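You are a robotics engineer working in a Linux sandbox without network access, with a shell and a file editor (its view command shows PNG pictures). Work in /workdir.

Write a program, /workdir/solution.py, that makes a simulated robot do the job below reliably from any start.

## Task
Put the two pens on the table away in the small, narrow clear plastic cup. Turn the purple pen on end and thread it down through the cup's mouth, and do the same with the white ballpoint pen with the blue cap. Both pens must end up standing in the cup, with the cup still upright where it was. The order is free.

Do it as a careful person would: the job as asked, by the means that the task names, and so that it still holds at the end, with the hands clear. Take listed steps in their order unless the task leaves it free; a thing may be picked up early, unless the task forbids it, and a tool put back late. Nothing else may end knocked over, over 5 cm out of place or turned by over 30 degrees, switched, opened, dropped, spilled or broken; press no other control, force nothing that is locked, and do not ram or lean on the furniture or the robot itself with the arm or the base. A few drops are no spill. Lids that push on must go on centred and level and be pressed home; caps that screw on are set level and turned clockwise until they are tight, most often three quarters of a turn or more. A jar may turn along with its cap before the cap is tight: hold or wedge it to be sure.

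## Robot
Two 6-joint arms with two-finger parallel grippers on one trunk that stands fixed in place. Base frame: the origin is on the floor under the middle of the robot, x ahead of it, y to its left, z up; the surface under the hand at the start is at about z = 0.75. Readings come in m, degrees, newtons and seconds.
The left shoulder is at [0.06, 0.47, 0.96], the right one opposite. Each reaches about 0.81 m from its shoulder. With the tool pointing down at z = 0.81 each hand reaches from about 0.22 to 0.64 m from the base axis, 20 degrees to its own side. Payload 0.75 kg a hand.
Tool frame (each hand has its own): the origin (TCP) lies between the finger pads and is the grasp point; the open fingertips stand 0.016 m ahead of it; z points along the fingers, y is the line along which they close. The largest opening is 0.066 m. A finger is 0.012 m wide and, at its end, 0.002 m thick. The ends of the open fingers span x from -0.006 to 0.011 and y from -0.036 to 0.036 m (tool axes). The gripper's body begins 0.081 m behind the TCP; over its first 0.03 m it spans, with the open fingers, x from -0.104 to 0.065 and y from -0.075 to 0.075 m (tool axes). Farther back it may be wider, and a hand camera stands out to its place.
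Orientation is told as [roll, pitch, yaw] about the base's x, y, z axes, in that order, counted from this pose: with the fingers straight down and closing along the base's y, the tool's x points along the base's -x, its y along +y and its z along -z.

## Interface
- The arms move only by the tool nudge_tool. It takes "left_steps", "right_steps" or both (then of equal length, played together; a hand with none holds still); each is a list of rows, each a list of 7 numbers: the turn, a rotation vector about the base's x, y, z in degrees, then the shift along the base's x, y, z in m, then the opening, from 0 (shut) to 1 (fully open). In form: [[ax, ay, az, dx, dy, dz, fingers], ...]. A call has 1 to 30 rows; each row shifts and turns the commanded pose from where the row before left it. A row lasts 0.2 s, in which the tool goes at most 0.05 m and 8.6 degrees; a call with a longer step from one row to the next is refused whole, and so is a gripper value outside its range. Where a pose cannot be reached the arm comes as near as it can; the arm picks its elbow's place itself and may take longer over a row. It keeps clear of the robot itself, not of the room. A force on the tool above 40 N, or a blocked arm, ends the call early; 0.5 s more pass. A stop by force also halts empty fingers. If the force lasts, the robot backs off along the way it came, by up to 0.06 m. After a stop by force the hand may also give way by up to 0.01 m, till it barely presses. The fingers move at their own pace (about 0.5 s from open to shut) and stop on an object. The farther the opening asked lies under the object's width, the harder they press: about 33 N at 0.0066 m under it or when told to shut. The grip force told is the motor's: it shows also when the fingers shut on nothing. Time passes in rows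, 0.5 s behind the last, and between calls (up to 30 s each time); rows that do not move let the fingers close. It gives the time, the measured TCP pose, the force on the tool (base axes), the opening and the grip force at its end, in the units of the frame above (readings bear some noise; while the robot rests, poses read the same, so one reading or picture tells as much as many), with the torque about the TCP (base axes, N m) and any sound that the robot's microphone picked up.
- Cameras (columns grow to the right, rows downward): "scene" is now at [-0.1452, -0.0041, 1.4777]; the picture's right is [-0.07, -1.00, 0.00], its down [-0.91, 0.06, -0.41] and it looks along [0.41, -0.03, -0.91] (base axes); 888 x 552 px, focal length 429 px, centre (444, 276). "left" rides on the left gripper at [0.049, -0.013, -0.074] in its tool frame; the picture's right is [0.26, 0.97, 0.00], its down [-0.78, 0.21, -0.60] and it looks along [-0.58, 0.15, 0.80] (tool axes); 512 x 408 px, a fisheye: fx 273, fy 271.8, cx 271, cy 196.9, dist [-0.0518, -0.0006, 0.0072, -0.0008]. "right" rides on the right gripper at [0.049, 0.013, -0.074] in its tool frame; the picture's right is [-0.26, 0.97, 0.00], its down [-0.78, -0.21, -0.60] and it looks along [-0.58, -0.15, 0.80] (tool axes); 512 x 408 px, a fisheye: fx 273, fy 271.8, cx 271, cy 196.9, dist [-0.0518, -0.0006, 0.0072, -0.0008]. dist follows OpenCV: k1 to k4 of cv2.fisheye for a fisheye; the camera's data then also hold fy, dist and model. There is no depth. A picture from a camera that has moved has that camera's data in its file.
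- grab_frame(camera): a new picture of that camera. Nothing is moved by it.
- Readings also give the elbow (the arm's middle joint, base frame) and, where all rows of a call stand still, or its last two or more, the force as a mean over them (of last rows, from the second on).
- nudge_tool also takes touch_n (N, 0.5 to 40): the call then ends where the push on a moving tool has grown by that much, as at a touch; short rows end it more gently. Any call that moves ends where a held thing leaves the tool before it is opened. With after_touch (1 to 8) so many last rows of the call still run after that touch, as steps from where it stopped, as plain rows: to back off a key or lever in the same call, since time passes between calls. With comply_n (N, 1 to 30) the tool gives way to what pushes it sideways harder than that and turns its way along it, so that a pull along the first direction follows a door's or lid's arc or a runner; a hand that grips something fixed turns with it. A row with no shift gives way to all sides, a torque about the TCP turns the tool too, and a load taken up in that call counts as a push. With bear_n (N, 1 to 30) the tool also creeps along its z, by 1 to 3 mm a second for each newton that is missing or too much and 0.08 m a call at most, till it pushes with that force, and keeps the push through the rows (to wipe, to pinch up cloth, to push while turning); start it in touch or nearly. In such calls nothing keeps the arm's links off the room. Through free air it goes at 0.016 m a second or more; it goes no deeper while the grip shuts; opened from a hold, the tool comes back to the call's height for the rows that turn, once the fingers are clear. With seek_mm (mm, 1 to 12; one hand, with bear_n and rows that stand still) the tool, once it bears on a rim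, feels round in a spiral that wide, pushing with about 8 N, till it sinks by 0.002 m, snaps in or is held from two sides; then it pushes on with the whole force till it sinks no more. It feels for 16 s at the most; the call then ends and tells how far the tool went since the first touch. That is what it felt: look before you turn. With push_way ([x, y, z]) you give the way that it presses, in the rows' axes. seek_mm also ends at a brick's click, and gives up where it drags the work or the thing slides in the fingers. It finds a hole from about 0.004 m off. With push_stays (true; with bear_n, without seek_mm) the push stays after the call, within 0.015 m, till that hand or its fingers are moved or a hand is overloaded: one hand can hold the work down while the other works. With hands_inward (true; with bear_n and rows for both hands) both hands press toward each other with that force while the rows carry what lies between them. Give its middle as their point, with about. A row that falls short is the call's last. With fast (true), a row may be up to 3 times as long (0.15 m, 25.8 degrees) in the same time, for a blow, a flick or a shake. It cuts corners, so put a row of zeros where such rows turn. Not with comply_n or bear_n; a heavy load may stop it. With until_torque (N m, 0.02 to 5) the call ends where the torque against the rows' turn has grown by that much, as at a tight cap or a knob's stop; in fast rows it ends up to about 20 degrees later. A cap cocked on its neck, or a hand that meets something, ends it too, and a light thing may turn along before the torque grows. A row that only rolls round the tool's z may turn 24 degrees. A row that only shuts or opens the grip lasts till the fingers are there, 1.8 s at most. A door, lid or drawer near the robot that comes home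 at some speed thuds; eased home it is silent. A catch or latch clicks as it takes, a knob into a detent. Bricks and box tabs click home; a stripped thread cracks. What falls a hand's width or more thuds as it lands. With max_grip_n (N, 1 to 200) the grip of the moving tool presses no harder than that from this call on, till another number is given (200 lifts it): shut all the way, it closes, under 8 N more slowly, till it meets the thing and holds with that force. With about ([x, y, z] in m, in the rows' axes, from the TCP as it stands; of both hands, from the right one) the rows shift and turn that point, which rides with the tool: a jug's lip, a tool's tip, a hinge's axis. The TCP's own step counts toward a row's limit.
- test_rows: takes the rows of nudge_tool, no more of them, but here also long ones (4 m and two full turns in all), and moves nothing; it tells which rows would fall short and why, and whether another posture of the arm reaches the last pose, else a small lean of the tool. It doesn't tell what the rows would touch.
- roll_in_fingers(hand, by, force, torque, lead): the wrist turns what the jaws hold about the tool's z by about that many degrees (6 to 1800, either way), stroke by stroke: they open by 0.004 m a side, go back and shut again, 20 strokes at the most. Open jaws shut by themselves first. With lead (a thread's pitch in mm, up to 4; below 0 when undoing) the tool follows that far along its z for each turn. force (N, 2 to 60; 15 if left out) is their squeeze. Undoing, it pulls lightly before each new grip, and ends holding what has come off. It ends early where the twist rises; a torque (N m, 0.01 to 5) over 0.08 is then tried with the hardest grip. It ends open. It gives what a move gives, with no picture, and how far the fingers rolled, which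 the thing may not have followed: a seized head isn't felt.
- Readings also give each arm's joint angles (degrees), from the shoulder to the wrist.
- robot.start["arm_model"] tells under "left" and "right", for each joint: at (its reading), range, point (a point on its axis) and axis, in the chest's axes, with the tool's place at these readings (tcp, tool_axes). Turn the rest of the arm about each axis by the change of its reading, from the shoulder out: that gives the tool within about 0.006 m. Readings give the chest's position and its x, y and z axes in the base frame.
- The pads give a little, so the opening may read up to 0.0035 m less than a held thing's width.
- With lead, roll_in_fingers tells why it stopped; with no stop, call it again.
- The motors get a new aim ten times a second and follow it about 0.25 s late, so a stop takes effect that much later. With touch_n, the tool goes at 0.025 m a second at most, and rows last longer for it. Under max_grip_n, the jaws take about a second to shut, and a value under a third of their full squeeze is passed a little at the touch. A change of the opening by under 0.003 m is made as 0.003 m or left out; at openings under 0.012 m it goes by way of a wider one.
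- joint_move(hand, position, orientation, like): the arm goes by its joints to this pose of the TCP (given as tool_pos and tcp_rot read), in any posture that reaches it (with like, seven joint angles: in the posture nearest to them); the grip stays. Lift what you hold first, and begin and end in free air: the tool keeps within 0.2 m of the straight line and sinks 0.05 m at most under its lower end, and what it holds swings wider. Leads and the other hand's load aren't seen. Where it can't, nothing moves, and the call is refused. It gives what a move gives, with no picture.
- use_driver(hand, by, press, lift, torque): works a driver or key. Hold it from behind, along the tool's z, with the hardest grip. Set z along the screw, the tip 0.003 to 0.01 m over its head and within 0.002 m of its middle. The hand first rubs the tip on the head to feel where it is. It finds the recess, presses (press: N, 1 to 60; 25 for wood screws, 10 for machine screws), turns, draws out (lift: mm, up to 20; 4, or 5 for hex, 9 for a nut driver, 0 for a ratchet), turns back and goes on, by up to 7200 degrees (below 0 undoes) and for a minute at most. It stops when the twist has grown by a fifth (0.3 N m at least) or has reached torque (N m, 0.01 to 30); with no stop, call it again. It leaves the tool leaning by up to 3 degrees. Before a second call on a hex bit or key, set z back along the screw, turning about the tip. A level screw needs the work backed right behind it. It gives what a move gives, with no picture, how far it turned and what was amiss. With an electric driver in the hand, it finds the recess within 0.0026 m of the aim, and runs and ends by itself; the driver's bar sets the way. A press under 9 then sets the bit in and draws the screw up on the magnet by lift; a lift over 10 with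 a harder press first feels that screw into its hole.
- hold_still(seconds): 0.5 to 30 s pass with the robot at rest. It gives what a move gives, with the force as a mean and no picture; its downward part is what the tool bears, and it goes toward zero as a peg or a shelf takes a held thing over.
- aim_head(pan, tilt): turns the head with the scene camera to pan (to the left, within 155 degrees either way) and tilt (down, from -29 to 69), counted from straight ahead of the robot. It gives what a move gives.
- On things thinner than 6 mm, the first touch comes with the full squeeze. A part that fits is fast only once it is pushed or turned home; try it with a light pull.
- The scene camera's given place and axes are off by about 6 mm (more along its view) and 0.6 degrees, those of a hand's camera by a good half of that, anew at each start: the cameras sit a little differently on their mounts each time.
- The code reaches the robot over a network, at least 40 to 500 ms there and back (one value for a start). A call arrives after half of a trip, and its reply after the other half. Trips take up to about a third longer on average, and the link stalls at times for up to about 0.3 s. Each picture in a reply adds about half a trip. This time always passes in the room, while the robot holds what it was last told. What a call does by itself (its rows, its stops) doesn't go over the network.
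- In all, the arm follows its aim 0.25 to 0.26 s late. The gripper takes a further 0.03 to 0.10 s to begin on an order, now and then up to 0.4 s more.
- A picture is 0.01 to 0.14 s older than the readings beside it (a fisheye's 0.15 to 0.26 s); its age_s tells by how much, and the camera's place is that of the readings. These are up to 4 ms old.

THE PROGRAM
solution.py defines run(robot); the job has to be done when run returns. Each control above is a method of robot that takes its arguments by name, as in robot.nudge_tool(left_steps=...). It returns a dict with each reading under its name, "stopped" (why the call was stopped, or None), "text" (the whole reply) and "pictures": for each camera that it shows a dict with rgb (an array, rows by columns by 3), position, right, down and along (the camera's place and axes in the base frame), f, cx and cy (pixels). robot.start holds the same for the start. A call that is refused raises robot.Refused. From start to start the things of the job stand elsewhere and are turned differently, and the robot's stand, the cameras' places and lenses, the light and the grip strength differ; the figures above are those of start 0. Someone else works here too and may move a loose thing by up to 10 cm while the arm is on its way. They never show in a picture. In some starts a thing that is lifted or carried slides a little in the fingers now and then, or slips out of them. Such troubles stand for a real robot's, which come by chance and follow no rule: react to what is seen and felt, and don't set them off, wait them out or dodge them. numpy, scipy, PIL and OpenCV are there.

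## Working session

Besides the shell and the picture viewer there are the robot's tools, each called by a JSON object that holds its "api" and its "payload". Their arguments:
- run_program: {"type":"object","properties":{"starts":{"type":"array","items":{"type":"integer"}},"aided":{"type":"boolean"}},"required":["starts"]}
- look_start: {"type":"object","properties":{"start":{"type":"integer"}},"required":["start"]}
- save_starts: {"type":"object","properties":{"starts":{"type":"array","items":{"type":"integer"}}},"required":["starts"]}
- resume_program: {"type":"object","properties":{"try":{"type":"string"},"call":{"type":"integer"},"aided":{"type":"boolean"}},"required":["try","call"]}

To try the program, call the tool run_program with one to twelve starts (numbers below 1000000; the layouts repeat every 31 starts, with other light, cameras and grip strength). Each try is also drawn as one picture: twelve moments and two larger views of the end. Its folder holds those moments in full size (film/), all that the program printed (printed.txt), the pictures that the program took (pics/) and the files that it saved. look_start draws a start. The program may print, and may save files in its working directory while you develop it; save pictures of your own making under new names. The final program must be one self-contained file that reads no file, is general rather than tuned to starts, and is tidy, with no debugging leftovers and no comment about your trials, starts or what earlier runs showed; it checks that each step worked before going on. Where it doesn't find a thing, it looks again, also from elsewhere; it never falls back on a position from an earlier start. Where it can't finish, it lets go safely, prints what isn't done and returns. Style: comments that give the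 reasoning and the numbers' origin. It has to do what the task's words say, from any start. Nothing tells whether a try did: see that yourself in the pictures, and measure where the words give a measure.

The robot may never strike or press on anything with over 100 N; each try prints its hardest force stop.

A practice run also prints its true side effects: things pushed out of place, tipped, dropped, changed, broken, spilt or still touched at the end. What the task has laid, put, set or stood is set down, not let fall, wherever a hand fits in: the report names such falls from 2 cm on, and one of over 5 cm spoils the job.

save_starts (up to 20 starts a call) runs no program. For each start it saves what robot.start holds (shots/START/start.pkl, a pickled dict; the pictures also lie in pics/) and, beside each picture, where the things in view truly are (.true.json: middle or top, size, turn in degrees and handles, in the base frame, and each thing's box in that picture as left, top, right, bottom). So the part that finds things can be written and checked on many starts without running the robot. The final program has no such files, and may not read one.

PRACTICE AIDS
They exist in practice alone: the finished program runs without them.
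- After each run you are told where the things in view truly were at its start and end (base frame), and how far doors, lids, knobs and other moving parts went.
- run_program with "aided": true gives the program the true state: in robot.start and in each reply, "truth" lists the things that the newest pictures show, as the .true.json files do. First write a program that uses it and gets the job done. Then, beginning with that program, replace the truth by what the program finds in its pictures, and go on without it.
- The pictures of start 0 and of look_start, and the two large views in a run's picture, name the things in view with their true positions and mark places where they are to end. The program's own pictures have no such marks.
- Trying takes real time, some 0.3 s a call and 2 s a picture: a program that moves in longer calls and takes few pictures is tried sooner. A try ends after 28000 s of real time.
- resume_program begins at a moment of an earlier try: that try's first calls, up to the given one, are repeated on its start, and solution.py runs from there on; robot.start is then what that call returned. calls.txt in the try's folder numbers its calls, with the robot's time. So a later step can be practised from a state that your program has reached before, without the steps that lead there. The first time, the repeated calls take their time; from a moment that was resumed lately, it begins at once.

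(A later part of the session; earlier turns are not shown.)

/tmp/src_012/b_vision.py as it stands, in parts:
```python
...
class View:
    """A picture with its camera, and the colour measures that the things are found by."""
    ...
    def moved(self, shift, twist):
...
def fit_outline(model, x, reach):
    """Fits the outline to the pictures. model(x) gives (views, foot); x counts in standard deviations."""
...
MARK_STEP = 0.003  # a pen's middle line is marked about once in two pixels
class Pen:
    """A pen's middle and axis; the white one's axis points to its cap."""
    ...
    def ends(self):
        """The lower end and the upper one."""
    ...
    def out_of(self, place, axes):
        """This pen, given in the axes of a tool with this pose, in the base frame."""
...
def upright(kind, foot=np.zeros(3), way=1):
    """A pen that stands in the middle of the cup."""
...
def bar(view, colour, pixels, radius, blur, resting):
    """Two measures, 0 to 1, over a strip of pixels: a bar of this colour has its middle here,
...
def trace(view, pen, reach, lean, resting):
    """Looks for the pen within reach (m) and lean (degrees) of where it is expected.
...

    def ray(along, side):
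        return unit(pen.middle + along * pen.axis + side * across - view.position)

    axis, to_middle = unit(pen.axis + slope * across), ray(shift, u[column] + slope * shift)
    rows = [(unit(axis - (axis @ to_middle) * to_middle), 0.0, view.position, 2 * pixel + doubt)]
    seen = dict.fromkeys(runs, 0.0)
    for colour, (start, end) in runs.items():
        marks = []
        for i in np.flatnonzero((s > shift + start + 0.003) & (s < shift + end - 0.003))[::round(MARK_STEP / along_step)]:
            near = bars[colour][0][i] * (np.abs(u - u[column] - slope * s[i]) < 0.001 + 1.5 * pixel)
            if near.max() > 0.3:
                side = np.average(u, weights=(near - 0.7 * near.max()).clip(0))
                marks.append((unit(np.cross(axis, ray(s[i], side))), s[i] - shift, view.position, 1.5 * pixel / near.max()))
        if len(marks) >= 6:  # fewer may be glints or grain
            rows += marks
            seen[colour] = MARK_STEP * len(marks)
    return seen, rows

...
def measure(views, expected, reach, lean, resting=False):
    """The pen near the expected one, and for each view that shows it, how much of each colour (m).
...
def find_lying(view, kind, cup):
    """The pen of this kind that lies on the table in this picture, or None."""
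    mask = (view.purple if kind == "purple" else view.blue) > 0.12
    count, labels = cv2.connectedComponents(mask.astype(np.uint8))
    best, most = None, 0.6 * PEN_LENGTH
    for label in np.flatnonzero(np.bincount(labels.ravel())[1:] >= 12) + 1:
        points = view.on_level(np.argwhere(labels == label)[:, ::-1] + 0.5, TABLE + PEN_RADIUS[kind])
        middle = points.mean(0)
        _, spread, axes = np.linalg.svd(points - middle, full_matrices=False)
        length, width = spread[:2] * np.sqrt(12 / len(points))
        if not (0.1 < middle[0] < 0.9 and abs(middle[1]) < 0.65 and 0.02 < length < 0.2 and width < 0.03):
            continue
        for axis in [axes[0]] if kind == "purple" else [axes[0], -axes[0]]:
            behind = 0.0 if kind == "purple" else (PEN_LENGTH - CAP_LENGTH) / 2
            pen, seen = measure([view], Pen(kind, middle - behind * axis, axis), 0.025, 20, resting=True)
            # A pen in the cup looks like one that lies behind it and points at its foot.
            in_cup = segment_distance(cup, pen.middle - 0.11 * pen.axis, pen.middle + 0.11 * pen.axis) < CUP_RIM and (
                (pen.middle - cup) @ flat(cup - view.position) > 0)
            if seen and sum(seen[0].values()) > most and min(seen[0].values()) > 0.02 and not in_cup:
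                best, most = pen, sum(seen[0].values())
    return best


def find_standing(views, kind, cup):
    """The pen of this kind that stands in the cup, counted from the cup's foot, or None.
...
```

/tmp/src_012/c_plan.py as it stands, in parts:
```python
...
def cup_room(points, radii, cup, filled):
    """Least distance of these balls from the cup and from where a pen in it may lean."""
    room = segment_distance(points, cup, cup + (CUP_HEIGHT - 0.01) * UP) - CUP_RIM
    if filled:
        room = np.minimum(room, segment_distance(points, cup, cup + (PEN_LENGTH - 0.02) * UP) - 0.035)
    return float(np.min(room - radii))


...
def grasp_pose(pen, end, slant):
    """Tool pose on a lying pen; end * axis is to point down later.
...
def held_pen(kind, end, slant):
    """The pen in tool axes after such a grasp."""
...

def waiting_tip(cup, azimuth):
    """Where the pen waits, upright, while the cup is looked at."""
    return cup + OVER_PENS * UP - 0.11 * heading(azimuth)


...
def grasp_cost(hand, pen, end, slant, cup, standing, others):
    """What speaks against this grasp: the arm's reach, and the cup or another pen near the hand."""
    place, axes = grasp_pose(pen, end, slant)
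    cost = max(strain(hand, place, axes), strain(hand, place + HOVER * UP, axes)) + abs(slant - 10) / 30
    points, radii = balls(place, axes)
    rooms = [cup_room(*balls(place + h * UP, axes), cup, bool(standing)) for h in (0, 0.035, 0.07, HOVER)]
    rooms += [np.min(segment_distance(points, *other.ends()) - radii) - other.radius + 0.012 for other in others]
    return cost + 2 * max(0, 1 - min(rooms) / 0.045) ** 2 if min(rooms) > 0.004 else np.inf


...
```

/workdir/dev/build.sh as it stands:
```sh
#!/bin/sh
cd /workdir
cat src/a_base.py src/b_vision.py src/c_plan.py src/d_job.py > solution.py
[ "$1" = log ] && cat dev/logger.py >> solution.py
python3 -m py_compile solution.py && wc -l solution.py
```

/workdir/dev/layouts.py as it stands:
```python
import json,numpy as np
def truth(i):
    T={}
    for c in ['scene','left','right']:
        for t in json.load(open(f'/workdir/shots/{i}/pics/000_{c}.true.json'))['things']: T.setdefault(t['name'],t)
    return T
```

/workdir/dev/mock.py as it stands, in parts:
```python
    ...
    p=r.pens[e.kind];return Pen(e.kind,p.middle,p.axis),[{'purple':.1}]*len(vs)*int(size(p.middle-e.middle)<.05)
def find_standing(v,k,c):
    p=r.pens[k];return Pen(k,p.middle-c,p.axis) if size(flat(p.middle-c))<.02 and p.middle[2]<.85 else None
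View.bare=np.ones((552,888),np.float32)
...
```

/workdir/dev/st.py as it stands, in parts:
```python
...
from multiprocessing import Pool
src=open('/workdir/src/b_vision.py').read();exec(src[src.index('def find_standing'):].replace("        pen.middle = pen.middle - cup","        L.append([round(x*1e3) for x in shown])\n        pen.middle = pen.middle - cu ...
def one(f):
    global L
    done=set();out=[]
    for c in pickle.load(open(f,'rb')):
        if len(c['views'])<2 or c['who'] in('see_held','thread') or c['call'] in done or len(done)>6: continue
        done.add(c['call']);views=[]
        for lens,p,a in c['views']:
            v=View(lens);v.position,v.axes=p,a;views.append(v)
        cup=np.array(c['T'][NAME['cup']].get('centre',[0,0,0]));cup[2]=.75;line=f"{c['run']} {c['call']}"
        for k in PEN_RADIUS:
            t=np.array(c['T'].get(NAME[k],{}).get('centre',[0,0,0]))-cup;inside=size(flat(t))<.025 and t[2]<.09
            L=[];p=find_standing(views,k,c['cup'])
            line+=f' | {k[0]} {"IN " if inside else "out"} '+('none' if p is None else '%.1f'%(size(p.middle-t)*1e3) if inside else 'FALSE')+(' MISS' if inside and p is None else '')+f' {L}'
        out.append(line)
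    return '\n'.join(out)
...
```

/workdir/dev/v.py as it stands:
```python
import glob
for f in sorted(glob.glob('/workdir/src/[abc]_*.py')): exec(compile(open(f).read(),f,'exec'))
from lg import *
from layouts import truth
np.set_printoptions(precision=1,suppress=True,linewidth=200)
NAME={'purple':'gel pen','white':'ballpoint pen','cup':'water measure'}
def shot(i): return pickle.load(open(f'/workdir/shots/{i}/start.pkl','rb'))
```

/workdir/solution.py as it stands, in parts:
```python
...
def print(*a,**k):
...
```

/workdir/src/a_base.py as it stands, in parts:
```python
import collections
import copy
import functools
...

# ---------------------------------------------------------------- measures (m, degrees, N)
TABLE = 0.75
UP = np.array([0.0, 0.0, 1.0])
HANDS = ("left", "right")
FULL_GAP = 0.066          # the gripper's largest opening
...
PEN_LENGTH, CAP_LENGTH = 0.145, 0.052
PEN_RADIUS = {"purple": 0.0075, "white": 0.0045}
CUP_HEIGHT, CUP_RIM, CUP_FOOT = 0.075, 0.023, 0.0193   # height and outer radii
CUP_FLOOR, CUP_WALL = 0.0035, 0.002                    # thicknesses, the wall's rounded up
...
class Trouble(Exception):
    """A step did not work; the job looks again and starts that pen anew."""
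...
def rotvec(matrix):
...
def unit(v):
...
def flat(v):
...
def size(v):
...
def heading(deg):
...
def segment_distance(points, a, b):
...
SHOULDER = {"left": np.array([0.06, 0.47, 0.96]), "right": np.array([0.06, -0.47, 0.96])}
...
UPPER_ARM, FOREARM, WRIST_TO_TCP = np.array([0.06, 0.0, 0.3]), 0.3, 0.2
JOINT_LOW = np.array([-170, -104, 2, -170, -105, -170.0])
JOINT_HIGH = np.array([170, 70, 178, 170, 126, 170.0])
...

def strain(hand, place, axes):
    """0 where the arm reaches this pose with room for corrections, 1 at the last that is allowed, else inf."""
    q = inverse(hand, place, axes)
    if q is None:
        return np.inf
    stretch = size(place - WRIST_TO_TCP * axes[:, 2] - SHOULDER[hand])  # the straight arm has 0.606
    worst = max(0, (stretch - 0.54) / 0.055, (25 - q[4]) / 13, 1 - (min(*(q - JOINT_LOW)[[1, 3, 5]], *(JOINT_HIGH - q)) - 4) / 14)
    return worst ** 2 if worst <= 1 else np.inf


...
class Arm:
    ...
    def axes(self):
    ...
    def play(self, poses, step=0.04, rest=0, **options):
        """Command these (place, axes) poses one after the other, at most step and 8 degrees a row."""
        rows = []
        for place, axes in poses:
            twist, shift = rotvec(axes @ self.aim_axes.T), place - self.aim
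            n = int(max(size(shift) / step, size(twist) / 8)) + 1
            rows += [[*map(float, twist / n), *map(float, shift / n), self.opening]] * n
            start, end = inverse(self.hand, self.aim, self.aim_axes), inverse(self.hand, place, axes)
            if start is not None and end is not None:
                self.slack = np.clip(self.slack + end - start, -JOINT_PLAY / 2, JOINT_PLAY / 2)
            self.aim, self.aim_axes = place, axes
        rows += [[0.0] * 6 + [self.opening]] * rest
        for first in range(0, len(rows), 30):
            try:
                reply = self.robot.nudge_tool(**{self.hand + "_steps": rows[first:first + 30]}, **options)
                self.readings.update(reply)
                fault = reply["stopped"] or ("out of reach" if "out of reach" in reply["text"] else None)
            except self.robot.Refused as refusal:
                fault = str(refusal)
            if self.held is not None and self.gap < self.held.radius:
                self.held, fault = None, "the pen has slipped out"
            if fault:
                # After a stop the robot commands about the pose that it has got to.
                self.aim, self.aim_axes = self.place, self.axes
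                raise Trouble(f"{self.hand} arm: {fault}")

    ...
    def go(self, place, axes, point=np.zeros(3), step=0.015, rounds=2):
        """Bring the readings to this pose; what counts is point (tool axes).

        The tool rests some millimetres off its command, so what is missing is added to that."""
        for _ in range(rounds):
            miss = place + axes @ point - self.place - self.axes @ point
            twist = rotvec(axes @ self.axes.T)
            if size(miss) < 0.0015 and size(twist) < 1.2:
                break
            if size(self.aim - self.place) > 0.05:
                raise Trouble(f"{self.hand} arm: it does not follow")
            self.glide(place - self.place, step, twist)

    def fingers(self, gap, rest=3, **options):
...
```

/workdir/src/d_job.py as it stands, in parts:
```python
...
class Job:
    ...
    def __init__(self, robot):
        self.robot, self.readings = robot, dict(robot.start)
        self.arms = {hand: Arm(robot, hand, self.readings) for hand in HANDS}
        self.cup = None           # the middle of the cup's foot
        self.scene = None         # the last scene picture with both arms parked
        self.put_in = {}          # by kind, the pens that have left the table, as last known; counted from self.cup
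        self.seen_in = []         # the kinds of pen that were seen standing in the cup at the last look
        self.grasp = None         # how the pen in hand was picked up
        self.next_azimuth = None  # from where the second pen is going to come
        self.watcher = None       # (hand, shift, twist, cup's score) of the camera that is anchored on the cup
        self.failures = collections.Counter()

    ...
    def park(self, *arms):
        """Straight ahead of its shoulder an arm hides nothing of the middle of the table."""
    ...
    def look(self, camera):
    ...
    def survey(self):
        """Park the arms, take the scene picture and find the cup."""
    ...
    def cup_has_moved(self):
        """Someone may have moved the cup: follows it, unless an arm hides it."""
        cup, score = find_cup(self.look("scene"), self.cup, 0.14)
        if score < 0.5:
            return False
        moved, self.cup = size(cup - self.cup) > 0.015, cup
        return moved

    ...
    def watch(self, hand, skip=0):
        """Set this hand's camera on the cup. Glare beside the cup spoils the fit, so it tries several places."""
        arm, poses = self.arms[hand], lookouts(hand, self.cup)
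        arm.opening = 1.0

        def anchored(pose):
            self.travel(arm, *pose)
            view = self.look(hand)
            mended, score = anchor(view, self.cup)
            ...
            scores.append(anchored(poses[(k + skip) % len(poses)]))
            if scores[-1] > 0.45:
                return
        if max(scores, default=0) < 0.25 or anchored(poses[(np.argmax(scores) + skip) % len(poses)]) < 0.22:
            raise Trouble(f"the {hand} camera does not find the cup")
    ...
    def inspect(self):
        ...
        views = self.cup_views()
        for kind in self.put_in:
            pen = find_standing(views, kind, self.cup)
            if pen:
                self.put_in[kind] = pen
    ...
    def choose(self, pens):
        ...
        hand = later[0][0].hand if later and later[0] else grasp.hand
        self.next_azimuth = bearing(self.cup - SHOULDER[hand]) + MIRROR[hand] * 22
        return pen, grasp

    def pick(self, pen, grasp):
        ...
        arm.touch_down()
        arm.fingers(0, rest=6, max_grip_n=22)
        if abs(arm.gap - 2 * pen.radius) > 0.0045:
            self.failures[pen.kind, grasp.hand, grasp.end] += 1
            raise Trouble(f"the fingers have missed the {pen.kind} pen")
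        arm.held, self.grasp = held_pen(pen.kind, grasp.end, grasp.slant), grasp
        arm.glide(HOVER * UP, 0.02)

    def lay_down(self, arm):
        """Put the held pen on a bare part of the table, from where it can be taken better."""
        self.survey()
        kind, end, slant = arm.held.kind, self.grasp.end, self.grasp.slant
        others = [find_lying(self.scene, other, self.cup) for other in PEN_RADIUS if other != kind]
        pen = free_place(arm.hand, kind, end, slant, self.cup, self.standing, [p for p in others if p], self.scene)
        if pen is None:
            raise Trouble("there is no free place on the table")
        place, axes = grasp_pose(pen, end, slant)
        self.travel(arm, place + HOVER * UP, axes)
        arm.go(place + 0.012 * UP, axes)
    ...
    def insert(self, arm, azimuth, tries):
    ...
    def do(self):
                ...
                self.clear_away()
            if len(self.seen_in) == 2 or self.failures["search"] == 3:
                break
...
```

```bash
cd /workdir && python3 - <<'E'
s=open('src/b_vision.py').read()
old=s[s.index("def find_standing"):]
new='''def find_standing(views, last, cup):
    """This pen as it now stands in the cup, or None. Both are counted from the cup's foot.

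    One view is enough: in the other one, the second pen may hide it."""
    # A pen that leans right across the cup is 22 degrees off upright, its middle 0.017 m off the cup's.
    searches = [(upright(last.kind, cup, way), 0.024, 30) for way in ((1,) if last.kind == "purple" else (1, -1))]
    best, most = None, 0.0
    for expected, reach, lean in searches + [(last.out_of(cup, np.eye(3)), 0.008, 8)]:
        pen = measure(views, expected, reach, lean, resting=True)[0]
        # Only the upper half counts, since a strip of the cup's wall can pass for the white barrel.
        shown = [MARK_STEP * sum(row[1] * pen.axis[2] > 0 for row in trace(view, pen, 0.008, 5, True)[1]) for view in views]
        pen.middle = pen.middle - cup
        inside = max(size(flat(pen.middle)), size(flat(pen.ends()[0]))) < CUP_RIM
        if inside and max(shown) > 0.042 and sum(shown) > most + 0.006:
            best, most = pen, sum(shown)
    return best
'''
open('src/b_vision.py','w').write(s.replace(old,new))
s=open('src/d_job.py').read()
s=s.replace('''        for kind in self.put_in:
            pen = find_standing(views, kind, self.cup)
''','''        for kind, last in self.put_in.items():
            pen = find_standing(views, last, self.cup)
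''')
open('src/d_job.py','w').write(s)
s=open('dev/st.py').read()
s=s.replace("done=set();out=[]","done=set();out=[];last={k:upright(k) for k in PEN_RADIUS}").replace("p=find_standing(views,k,c['cup'])","p=find_standing(views,last[k],c['cup']);last[k]=p or last[k]")
open('dev/st.py','w').write(s)
s=open('dev/mock.py').read()
s=s.replace("def find_standing(v,k,c):\n    p=","def find_standing(v,k,c):\n    k=k.kind;p=")
open('dev/mock.py','w').write(s)

s=open('src/a_base.py').read()
s=s.replace('''def strain(hand, place, axes):''','''def within_reach(hand, place, axes):
    """This place, drawn toward the shoulder if the arm would be straight there (wrist at 0.606 m)."""
    wrist = place - WRIST_TO_TCP * axes[:, 2] - SHOULDER[hand]
    return place - unit(wrist) * max(0.0, size(wrist) - 0.601)


def strain(hand, place, axes):''')
s=s.replace("SHOULDER[hand])  # the straight arm has 0.606\n","SHOULDER[hand])\n")
s=s.replace('''        for place, axes in poses:
            twist, shift =''','''        for place, axes in poses:
            place = within_reach(self.hand, place, axes)
            twist, shift =''')
open('src/a_base.py','w').write(s)
E
python3 dev/st.py > /tmp/st1.txt; grep -E "MISS|FALSE" /tmp/st1.txt; for f in /tmp/st0.txt /tmp/st1.txt; do grep -oE "w IN  [0-9.]+" $f | awk '{s+=$3;n++;if($3>m)m=$3}END{print n,s/n,m}'; done; grep -E "015_start8|start71" /tmp/st1.txt
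```

```text
011_start71 115 | p IN  1.7 [[72, 72], [72, 72]] | w IN  none MISS [[0, 0], [0, 0], [0, 0]]
87 2.03448 5.0
91 2.14505 5.8
011_start71 58 | p IN  0.3 [[69, 75], [69, 75]] | w out none [[0, 0], [0, 0], [0, 0]]
011_start71 84 | p IN  1.3 [[72, 72], [72, 75]] | w out none [[0, 0], [0, 0], [0, 0]]
011_start71 115 | p IN  1.7 [[72, 72], [72, 72]] | w IN  none MISS [[0, 0], [0, 0], [0, 0]]
011_start71 133 | p IN  4.4 [[54, 72], [57, 72]] | w IN  2.0 [[0, 0], [72, 51], [0, 0]]
015_start8 66 | p out none [[0, 0], [0, 0]] | w IN  3.2 [[15, 12], [72, 75], [15, 12]]
015_start8 94 | p out none [[0, 0], [0, 0]] | w IN  3.3 [[15, 12], [72, 75], [72, 75]]
015_start8 124 | p IN  1.8 [[72, 72], [72, 72]] | w IN  4.3 [[0, 0], [0, 0], [18, 66]]
015_start8 142 | p IN  1.5 [[72, 72], [72, 72]] | w IN  4.0 [[0, 0], [0, 0], [0, 66]]
015_start8 160 | p IN  1.0 [[72, 75], [72, 75]] | w IN  5.8 [[0, 0], [0, 0], [72, 72]]
015_start8 178 | p IN  1.7 [[75, 72], [75, 72]] | w IN  4.1 [[0, 0], [0, 0], [0, 66]]
```

```bash
cd /workdir
python3 - <<'E'
s=open('src/d_job.py').read()
s=s.replace('''        """Put the held pen on a bare part of the table, from where it can be taken better."""
        self.survey()
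''','''        """Put the held pen on a bare part of the table, from where it can be taken better; else back where it lay."""
        self.park()
        self.scene = self.look("scene")
''')
s=s.replace('''        if pen is None:
            raise Trouble("there is no free place on the table")
        place, axes = grasp_pose(pen, end, slant)
''','''        place, axes = grasp_pose(pen or self.as_it_lay, end, slant)
''')
s=s.replace('''        self.grasp = None         # how the pen in hand was picked up
''','''        self.grasp = None         # how the pen in hand was picked up
        self.as_it_lay = None     # and from where
''')
s=s.replace('''        arm.held, self.grasp = held_pen(pen.kind, grasp.end, grasp.slant), grasp
''','''        arm.held, self.grasp, self.as_it_lay = held_pen(pen.kind, grasp.end, grasp.slant), grasp, pen
''')
s=s.replace('self.failures["search"] == 3','self.failures["search"] >= 3')
open('src/d_job.py','w').write(s)
E
for f in src/*.py; do awk -v f=$f 'length>120{print f":"NR": "$0}' $f; done; python3 -m pyflakes --version 2>&1 | head -1
```

```text
src/a_base.py:150:     worst = max(0, (stretch - 0.54) / 0.055, (25 - q[4]) / 13, 1 - (min(*(q - JOINT_LOW)[[1, 3, 5]], *(JOINT_HIGH - q)) - 4) / 14)
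src/a_base.py:234:             pace = max(max(size(b[0] - a[0]) / 0.035, size(rotvec(b[1] @ a[1].T)) / 7.5) for a, b in zip(fine, fine[1:]))
src/b_vision.py:186:     (mended,), _ = fit_outline(lambda x: ([view.moved(0.015 * x[:3], 4 * x[3:])], foot), np.append(shift / 0.015, twist / 4), 6)
src/b_vision.py:270:     bars = {colour: bar(view, colour, pixels, pen.radius / side_step, max(1.3 * pixel, 0.0013) / side_step, resting) for colour in runs}
src/b_vision.py:275:         total = -3 * ((s[shifts, None] ** 2 + u ** 2) / reach ** 2 + (slope / steepest) ** 2) - 1e3 * (np.abs(u) > reach)
src/b_vision.py:278:             vote = 0.5 * (bars[colour][which] - 0.3 * shows) if colour == "white" else bars[colour][which] - 0.45 * shows
src/b_vision.py:298:         for i in np.flatnonzero((s > shift + start + 0.003) & (s < shift + end - 0.003))[::round(MARK_STEP / along_step)]:
src/b_vision.py:302:                 marks.append((unit(np.cross(axis, ray(s[i], side))), s[i] - shift, view.position, 1.5 * pixel / near.max()))
src/b_vision.py:371:         shown = [MARK_STEP * sum(row[1] * pen.axis[2] > 0 for row in trace(view, pen, 0.008, 5, True)[1]) for view in views]
src/c_plan.py:46:         return max(0.0, 0.025 - legs[1], min(room(start), 0.025) - 0.005 - legs[0], min(room(goal), 0.025) - 0.005 - legs[2])
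src/c_plan.py:161:         patch = np.linspace(-0.11, 0.11, 30)[:, None, None] * pen.axis + np.linspace(-0.05, 0.05, 15)[:, None] * heading(azimuth + 90)
src/c_plan.py:213:     return floors[best] + (CUP_HEIGHT - CUP_FLOOR) * ups[best], floors[best] + heights[best] * ups[best], unit(ups[best])
src/d_job.py:151:         arm.held = Pen(pen.kind, old.middle + weight * (new.middle - old.middle), old.axis + weight * (new.axis - old.axis))
src/d_job.py:254:             # Down here the first pen may hide this one from a camera. The looks scatter by 0.002 m, so they are averaged.
python3.13: No module named pyflakes
```

```bash
cd /workdir && cp -r src /tmp/src_pre_tidy && python3 - <<'E'
def edit(f, pairs):
    s=open(f).read()
    for a,b in pairs:
        assert s.count(a)==1,(f,a,s.count(a))
        s=s.replace(a,b)
    open(f,'w').write(s)

edit('src/a_base.py',[
('import collections\n','''"""Stands the purple pen and the white ballpoint in the narrow clear cup.

A pen is pinched near one end with the fingers pointing down; tipping the hand level then turns it on end.
The arm's readings put its lower end only within some centimetres, while the mouth leaves about one.
So the head's camera and the free hand's camera measure the pen against the cup itself, and the hand is
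corrected till it hangs over the mouth. It is lowered to just above the floor, let go, and looked at again.
"""
import collections
'''),
('''# ---------------------------------------------------------------- measures (m, degrees, N)
TABLE = 0.75
''','''# ---------------------------------------------------------------- measures (m, degrees, N)
# Table and gripper are as the robot's description gives them; the other sizes are those of the things themselves.
TABLE = 0.75
'''),
('''    worst = max(0, (stretch - 0.54) / 0.055, (25 - q[4]) / 13, 1 - (min(*(q - JOINT_LOW)[[1, 3, 5]], *(JOINT_HIGH - q)) - 4) / 14)
''','''    to_end = min(*(q - JOINT_LOW)[[1, 3, 5]], *(JOINT_HIGH - q))
    # The last allowed: the arm 0.011 m short of straight, the wrist bent 12 degrees, a joint 4 degrees from its end.
    worst = max(0, (stretch - 0.54) / 0.055, (25 - q[4]) / 13, (18 - to_end) / 14)
'''),
('''            pace = max(max(size(b[0] - a[0]) / 0.035, size(rotvec(b[1] @ a[1].T)) / 7.5) for a, b in zip(fine, fine[1:]))
''','''            pace = max(max(size(b[0] - a[0]) / 0.035, size(rotvec(b[1] @ a[1].T)) / 7.5)
                       for a, b in zip(fine, fine[1:]))
'''),
('''            if size(miss) < 0.0015 and size(twist) < 1.2:
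                break
            if size(self.aim - self.place) > 0.05:
''','''            if size(miss) < 0.0015 and size(twist) < 1.2:  # friction allows no finer steps
                break
            if size(self.aim - self.place) > 0.05:  # twice what sag and play account for
'''),
('''            if self.held is not None and self.gap < self.held.radius:
''','''            if self.held is not None and self.gap < self.held.radius:  # half the pen's width
'''),
])

edit('src/b_vision.py',[
('''    (mended,), _ = fit_outline(lambda x: ([view.moved(0.015 * x[:3], 4 * x[3:])], foot), np.append(shift / 0.015, twist / 4), 6)
''','''    (mended,), _ = fit_outline(lambda x: ([view.moved(0.015 * x[:3], 4 * x[3:])], foot),
                               np.append(shift / 0.015, twist / 4), 6)
'''),
('''    bars = {colour: bar(view, colour, pixels, pen.radius / side_step, max(1.3 * pixel, 0.0013) / side_step, resting) for colour in runs}
''','''    blur = max(1.3 * pixel, 0.0013)  # the lens's, or from close by the shading on the round barrel
    bars = {colour: bar(view, colour, pixels, pen.radius / side_step, blur / side_step, resting) for colour in runs}
'''),
('''        total = -3 * ((s[shifts, None] ** 2 + u ** 2) / reach ** 2 + (slope / steepest) ** 2) - 1e3 * (np.abs(u) > reach)
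''','''        # A place at the rim of the search needs 3 votes more; each millimetre of pen gives up to one.
        total = -3 * ((s[shifts, None] ** 2 + u ** 2) / reach ** 2 + (slope / steepest) ** 2)
        total -= 1e3 * (np.abs(u) > reach)
'''),
('''            vote = 0.5 * (bars[colour][which] - 0.3 * shows) if colour == "white" else bars[colour][which] - 0.45 * shows
''','''            found = bars[colour][which]
            vote = 0.5 * (found - 0.3 * shows) if colour == "white" else found - 0.45 * shows
'''),
('''        marks = []
        for i in np.flatnonzero((s > shift + start + 0.003) & (s < shift + end - 0.003))[::round(MARK_STEP / along_step)]:
''','''        marks, within = [], np.flatnonzero((s > shift + start + MARK_STEP) & (s < shift + end - MARK_STEP))
        for i in within[::round(MARK_STEP / along_step)]:
'''),
('''                marks.append((unit(np.cross(axis, ray(s[i], side))), s[i] - shift, view.position, 1.5 * pixel / near.max()))
''','''                normal = unit(np.cross(axis, ray(s[i], side)))
                marks.append((normal, s[i] - shift, view.position, 1.5 * pixel / near.max()))
'''),
('''        shown = [MARK_STEP * sum(row[1] * pen.axis[2] > 0 for row in trace(view, pen, 0.008, 5, True)[1]) for view in views]
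''','''        shown = [MARK_STEP * sum(s * pen.axis[2] > 0 for _, s, _, _ in trace(view, pen, 0.008, 5, True)[1])
                 for view in views]
'''),
('''        if inside and max(shown) > 0.042 and sum(shown) > most + 0.006:
''','''        # Over half of that upper half has to show; a later search has to do better by more than two marks.
        if inside and max(shown) > 0.042 and sum(shown) > most + 2 * MARK_STEP:
'''),
('''    mask = (view.purple if kind == "purple" else view.blue) > 0.12
''','''    mask = (view.purple if kind == "purple" else view.blue) > 0.12  # the pens have 0.3 or more, wood under 0
'''),
('''        if not (0.1 < middle[0] < 0.9 and abs(middle[1]) < 0.65 and 0.02 < length < 0.2 and width < 0.03):
''','''        # A streak of about a cap's or a pen's size, within the arms' reach.
        if not (0.1 < middle[0] < 0.9 and abs(middle[1]) < 0.65 and 0.02 < length < 0.2 and width < 0.03):
'''),
])

edit('src/c_plan.py',[
('''        return max(0.0, 0.025 - legs[1], min(room(start), 0.025) - 0.005 - legs[0], min(room(goal), 0.025) - 0.005 - legs[2])
''','''        wanted = [min(room(start), 0.025) - 0.005, 0.025, min(room(goal), 0.025) - 0.005]
        return max(0.0, *np.subtract(wanted, legs))
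'''),
('''        patch = np.linspace(-0.11, 0.11, 30)[:, None, None] * pen.axis + np.linspace(-0.05, 0.05, 15)[:, None] * heading(azimuth + 90)
''','''        patch = (np.linspace(-0.11, 0.11, 30)[:, None, None] * pen.axis  # the pen with 0.04 m all round it
                 + np.linspace(-0.05, 0.05, 15)[:, None] * heading(azimuth + 90))
'''),
('''    return floors[best] + (CUP_HEIGHT - CUP_FLOOR) * ups[best], floors[best] + heights[best] * ups[best], unit(ups[best])
''','''    floor, up = floors[best], ups[best]
    return floor + (CUP_HEIGHT - CUP_FLOOR) * up, floor + heights[best] * up, unit(up)
'''),
('''def waiting_tip(cup, azimuth):
    """Where the pen waits, upright, while the cup is looked at."""
''','''def waiting_tip(cup, azimuth):
    """Where the pen waits, upright, while the cup is looked at: far enough aside not to hide it."""
'''),
('''        room = np.minimum(room, segment_distance(points, cup, cup + (PEN_LENGTH - 0.02) * UP) - 0.035)
''','''        # Its top may lie 0.035 m off the cup's axis.
        room = np.minimum(room, segment_distance(points, cup, cup + (PEN_LENGTH - 0.02) * UP) - 0.035)
'''),
('''    """What speaks against this grasp: the arm's reach, and the cup or another pen near the hand."""
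''','''    """What speaks against this grasp: the arm's reach, and the cup or another pen near the hand.

    Costs only rank the choices; 1 is about as bad as a pose at the edge of the arm's reach."""
'''),
])

edit('src/d_job.py',[
('''        arm.held = Pen(pen.kind, old.middle + weight * (new.middle - old.middle), old.axis + weight * (new.axis - old.axis))
''','''        arm.held = Pen(pen.kind, weight * new.middle + (1 - weight) * old.middle,
                       weight * new.axis + (1 - weight) * old.axis)
'''),
('''            # Down here the first pen may hide this one from a camera. The looks scatter by 0.002 m, so they are averaged.
''','''            # Down here the first pen may hide this one from a camera. Looks scatter by 0.002 m, so they are averaged.
'''),
('''        if score < 0.5:
            return False
''','''        if score < 0.5:  # the search spans the 0.1 m that it may be moved by, so it is hidden
            return False
'''),
('''        arm.fingers(0, rest=6, max_grip_n=22)
        if abs(arm.gap - 2 * pen.radius) > 0.0045:
''','''        arm.fingers(0, rest=6, max_grip_n=22)  # two thirds of the full squeeze is ample for a pen
        if abs(arm.gap - 2 * pen.radius) > 0.0045:  # the pads give by up to 0.0035 m
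'''),
('''            if scores[-1] > 0.45:
                return
''','''            if scores[-1] > 0.45:  # a clear view scores 0.5 to 0.8, one with glare half as much
                return
'''),
])
E
for f in src/*.py; do awk -v f=$f 'length>120{print f":"NR": "$0}' $f; done; dev/build.sh; python3 - <<'E'
import ast,re
src=open('/workdir/solution.py').read();t=ast.parse(src)
names=[n.name for n in ast.walk(t) if isinstance(n,(ast.FunctionDef,ast.ClassDef))]+[x.id for n in t.body if isinstance(n,ast.Assign) for g in n.targets for x in ast.walk(g) if isinstance(x,ast.Name)]+['collections','copy','functools','itertools','cv2','ndimage','least_squares','Rotation']
print('unused',[n for n in names if len(re.findall(r'\b'+n+r'\b',src))<2])
print(re.findall(r'.*(?:truth|open\(|pickle|debug|trial|start \d).*',src))
E
(python3 dev/mock.py $(seq 0 15) > /tmp/m1.txt 2>&1 & python3 dev/mock.py $(seq 16 30) > /tmp/m2.txt 2>&1; wait); cat /tmp/m1.txt /tmp/m2.txt | grep -vE "bad 0 .*\[\] " ; cat /tmp/m1.txt /tmp/m2.txt | wc -l; python3 dev/st.py | grep -E "MISS|FALSE"; python3 dev/ev.py white | tail -1; python3 dev/ly.py | tail -2
```

```text
1266 solution.py
unused ['run']
[]
31
011_start71 115 | p IN  1.7 [[72, 72], [72, 72]] | w IN  none MISS [[0, 0], [0, 0], [0, 0]]
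ALL err 2.85 6.84 jit 1.85 4.33
[(0, [('purple', 10, 91), ('white', 12, 90)]), (1, [('purple', 8, 90), ('white', 16, 91)]), (2, [('purple', 7, 90), ('white', 7, 90)]), (3, [('purple', 6, 92), ('white', 9, 90)]), (4, [('purple', 2, 90), ('white', 8, 90)]), (5, [('purple', 4, 90), ('white', 1, 90)]), (6, [('purple', 10, 269), ('white', 11, 90)]), (7, [('purple', 14, 270), ('white', 13, 89)]), (8, [('purple', 5, 90), ('white', 7, 91)]), (9, [('purple', 10, 91), ('white', 10, 91)]), (10, [('purple', 1, 90), ('white', 1, 90)]), (11, [('purple', 5, 270), ('white', 5, 90)]), (12, [('purple', 24, 269), ('white', 20, 90)]), (13, [('purple', 3, 270), ('white', 6, 89)]), (14, [('purple', 7, 90), ('white', 7, 90)]), (15, [('purple', 12, 270), ('white', 9, 91)]), (16, [('purple', 8, 270), ('white', 10, 90)]), (17, [('purple', 7, 270), ('white', 9, 90)]), (18, [('purple', 12, 91), ('white', 9, 91)]), (19, [('purple', 3, 90), ('white', 1, 91)]), (20, [('purple', 7, 270), ('white', 7, 89)]), (21, [('purple', 14, 90), ('white', 15, 90)]), (22, [('purple', 6, 270), ('white', 8, 91)]), (23, [('purple', 10, 270), ('white', 8, 90)]), (24, [('purple', 12, 91), ('white', 9, 90)]), (25, [('purple', 11, 90), ('white', 14, 90)]), (26, [('purple', 9, 271), ('white', 8, 91)]), (27, [('purple', 9, 270), ('white', 14, 90)]), (28, [('purple', 10, 89), ('white', 10, 89)]), (29, [('purple', 17, 270), ('white', 13, 89)]), (30, [('purple', 10, 270), ('white', 17, 89)]), (31, [('purple', 17, 90), ('white', 17, 89)]), (32, [('purple', 7, 90), ('white', 8, 90)]), (33, [('purple', 16, 91), ('white', 16, 90)]), (34, [('purple', 11, 90), ('white', 13, 90)]), (35, [('purple', 18, 89), ('white', 17, 89)]), (36, [('purple', 18, 90), ('white', 18, 90)]), (37, [('purple', 11, 270), ('white', 9, 90)]), (38, [('purple',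 14, 90), ('white', 15, 89)]), (39, [('purple', 17, 90), ('white', 19, 90)])]
```

```bash
cd /workdir && python3 - <<'E'
import sys;sys.path.insert(0,'/workdir/dev')
exec(open('/workdir/dev/v.py').read())
np.set_printoptions(precision=2)
R=[]
for i in range(0,40,2):
    v=View(shot(i)['pictures']['scene']);R.append([np.median(v.purple[v.purple>.12]) if (v.purple>.12).sum()>30 else np.nan,np.sort(v.blue.ravel())[-15],np.median(v.purple[v.warm>.25]),np.median(v.blue[v.warm>.25])])
print(np.nanmin(R,0),np.nanmedian(R,0),np.nanmax(R,0))
E
dev/build.sh log
```

```text
[ 0.28  0.19 -0.25 -0.52] [ 0.34  0.31 -0.2  -0.41] [ 0.37  0.56 -0.18 -0.37]
1316 solution.py
```

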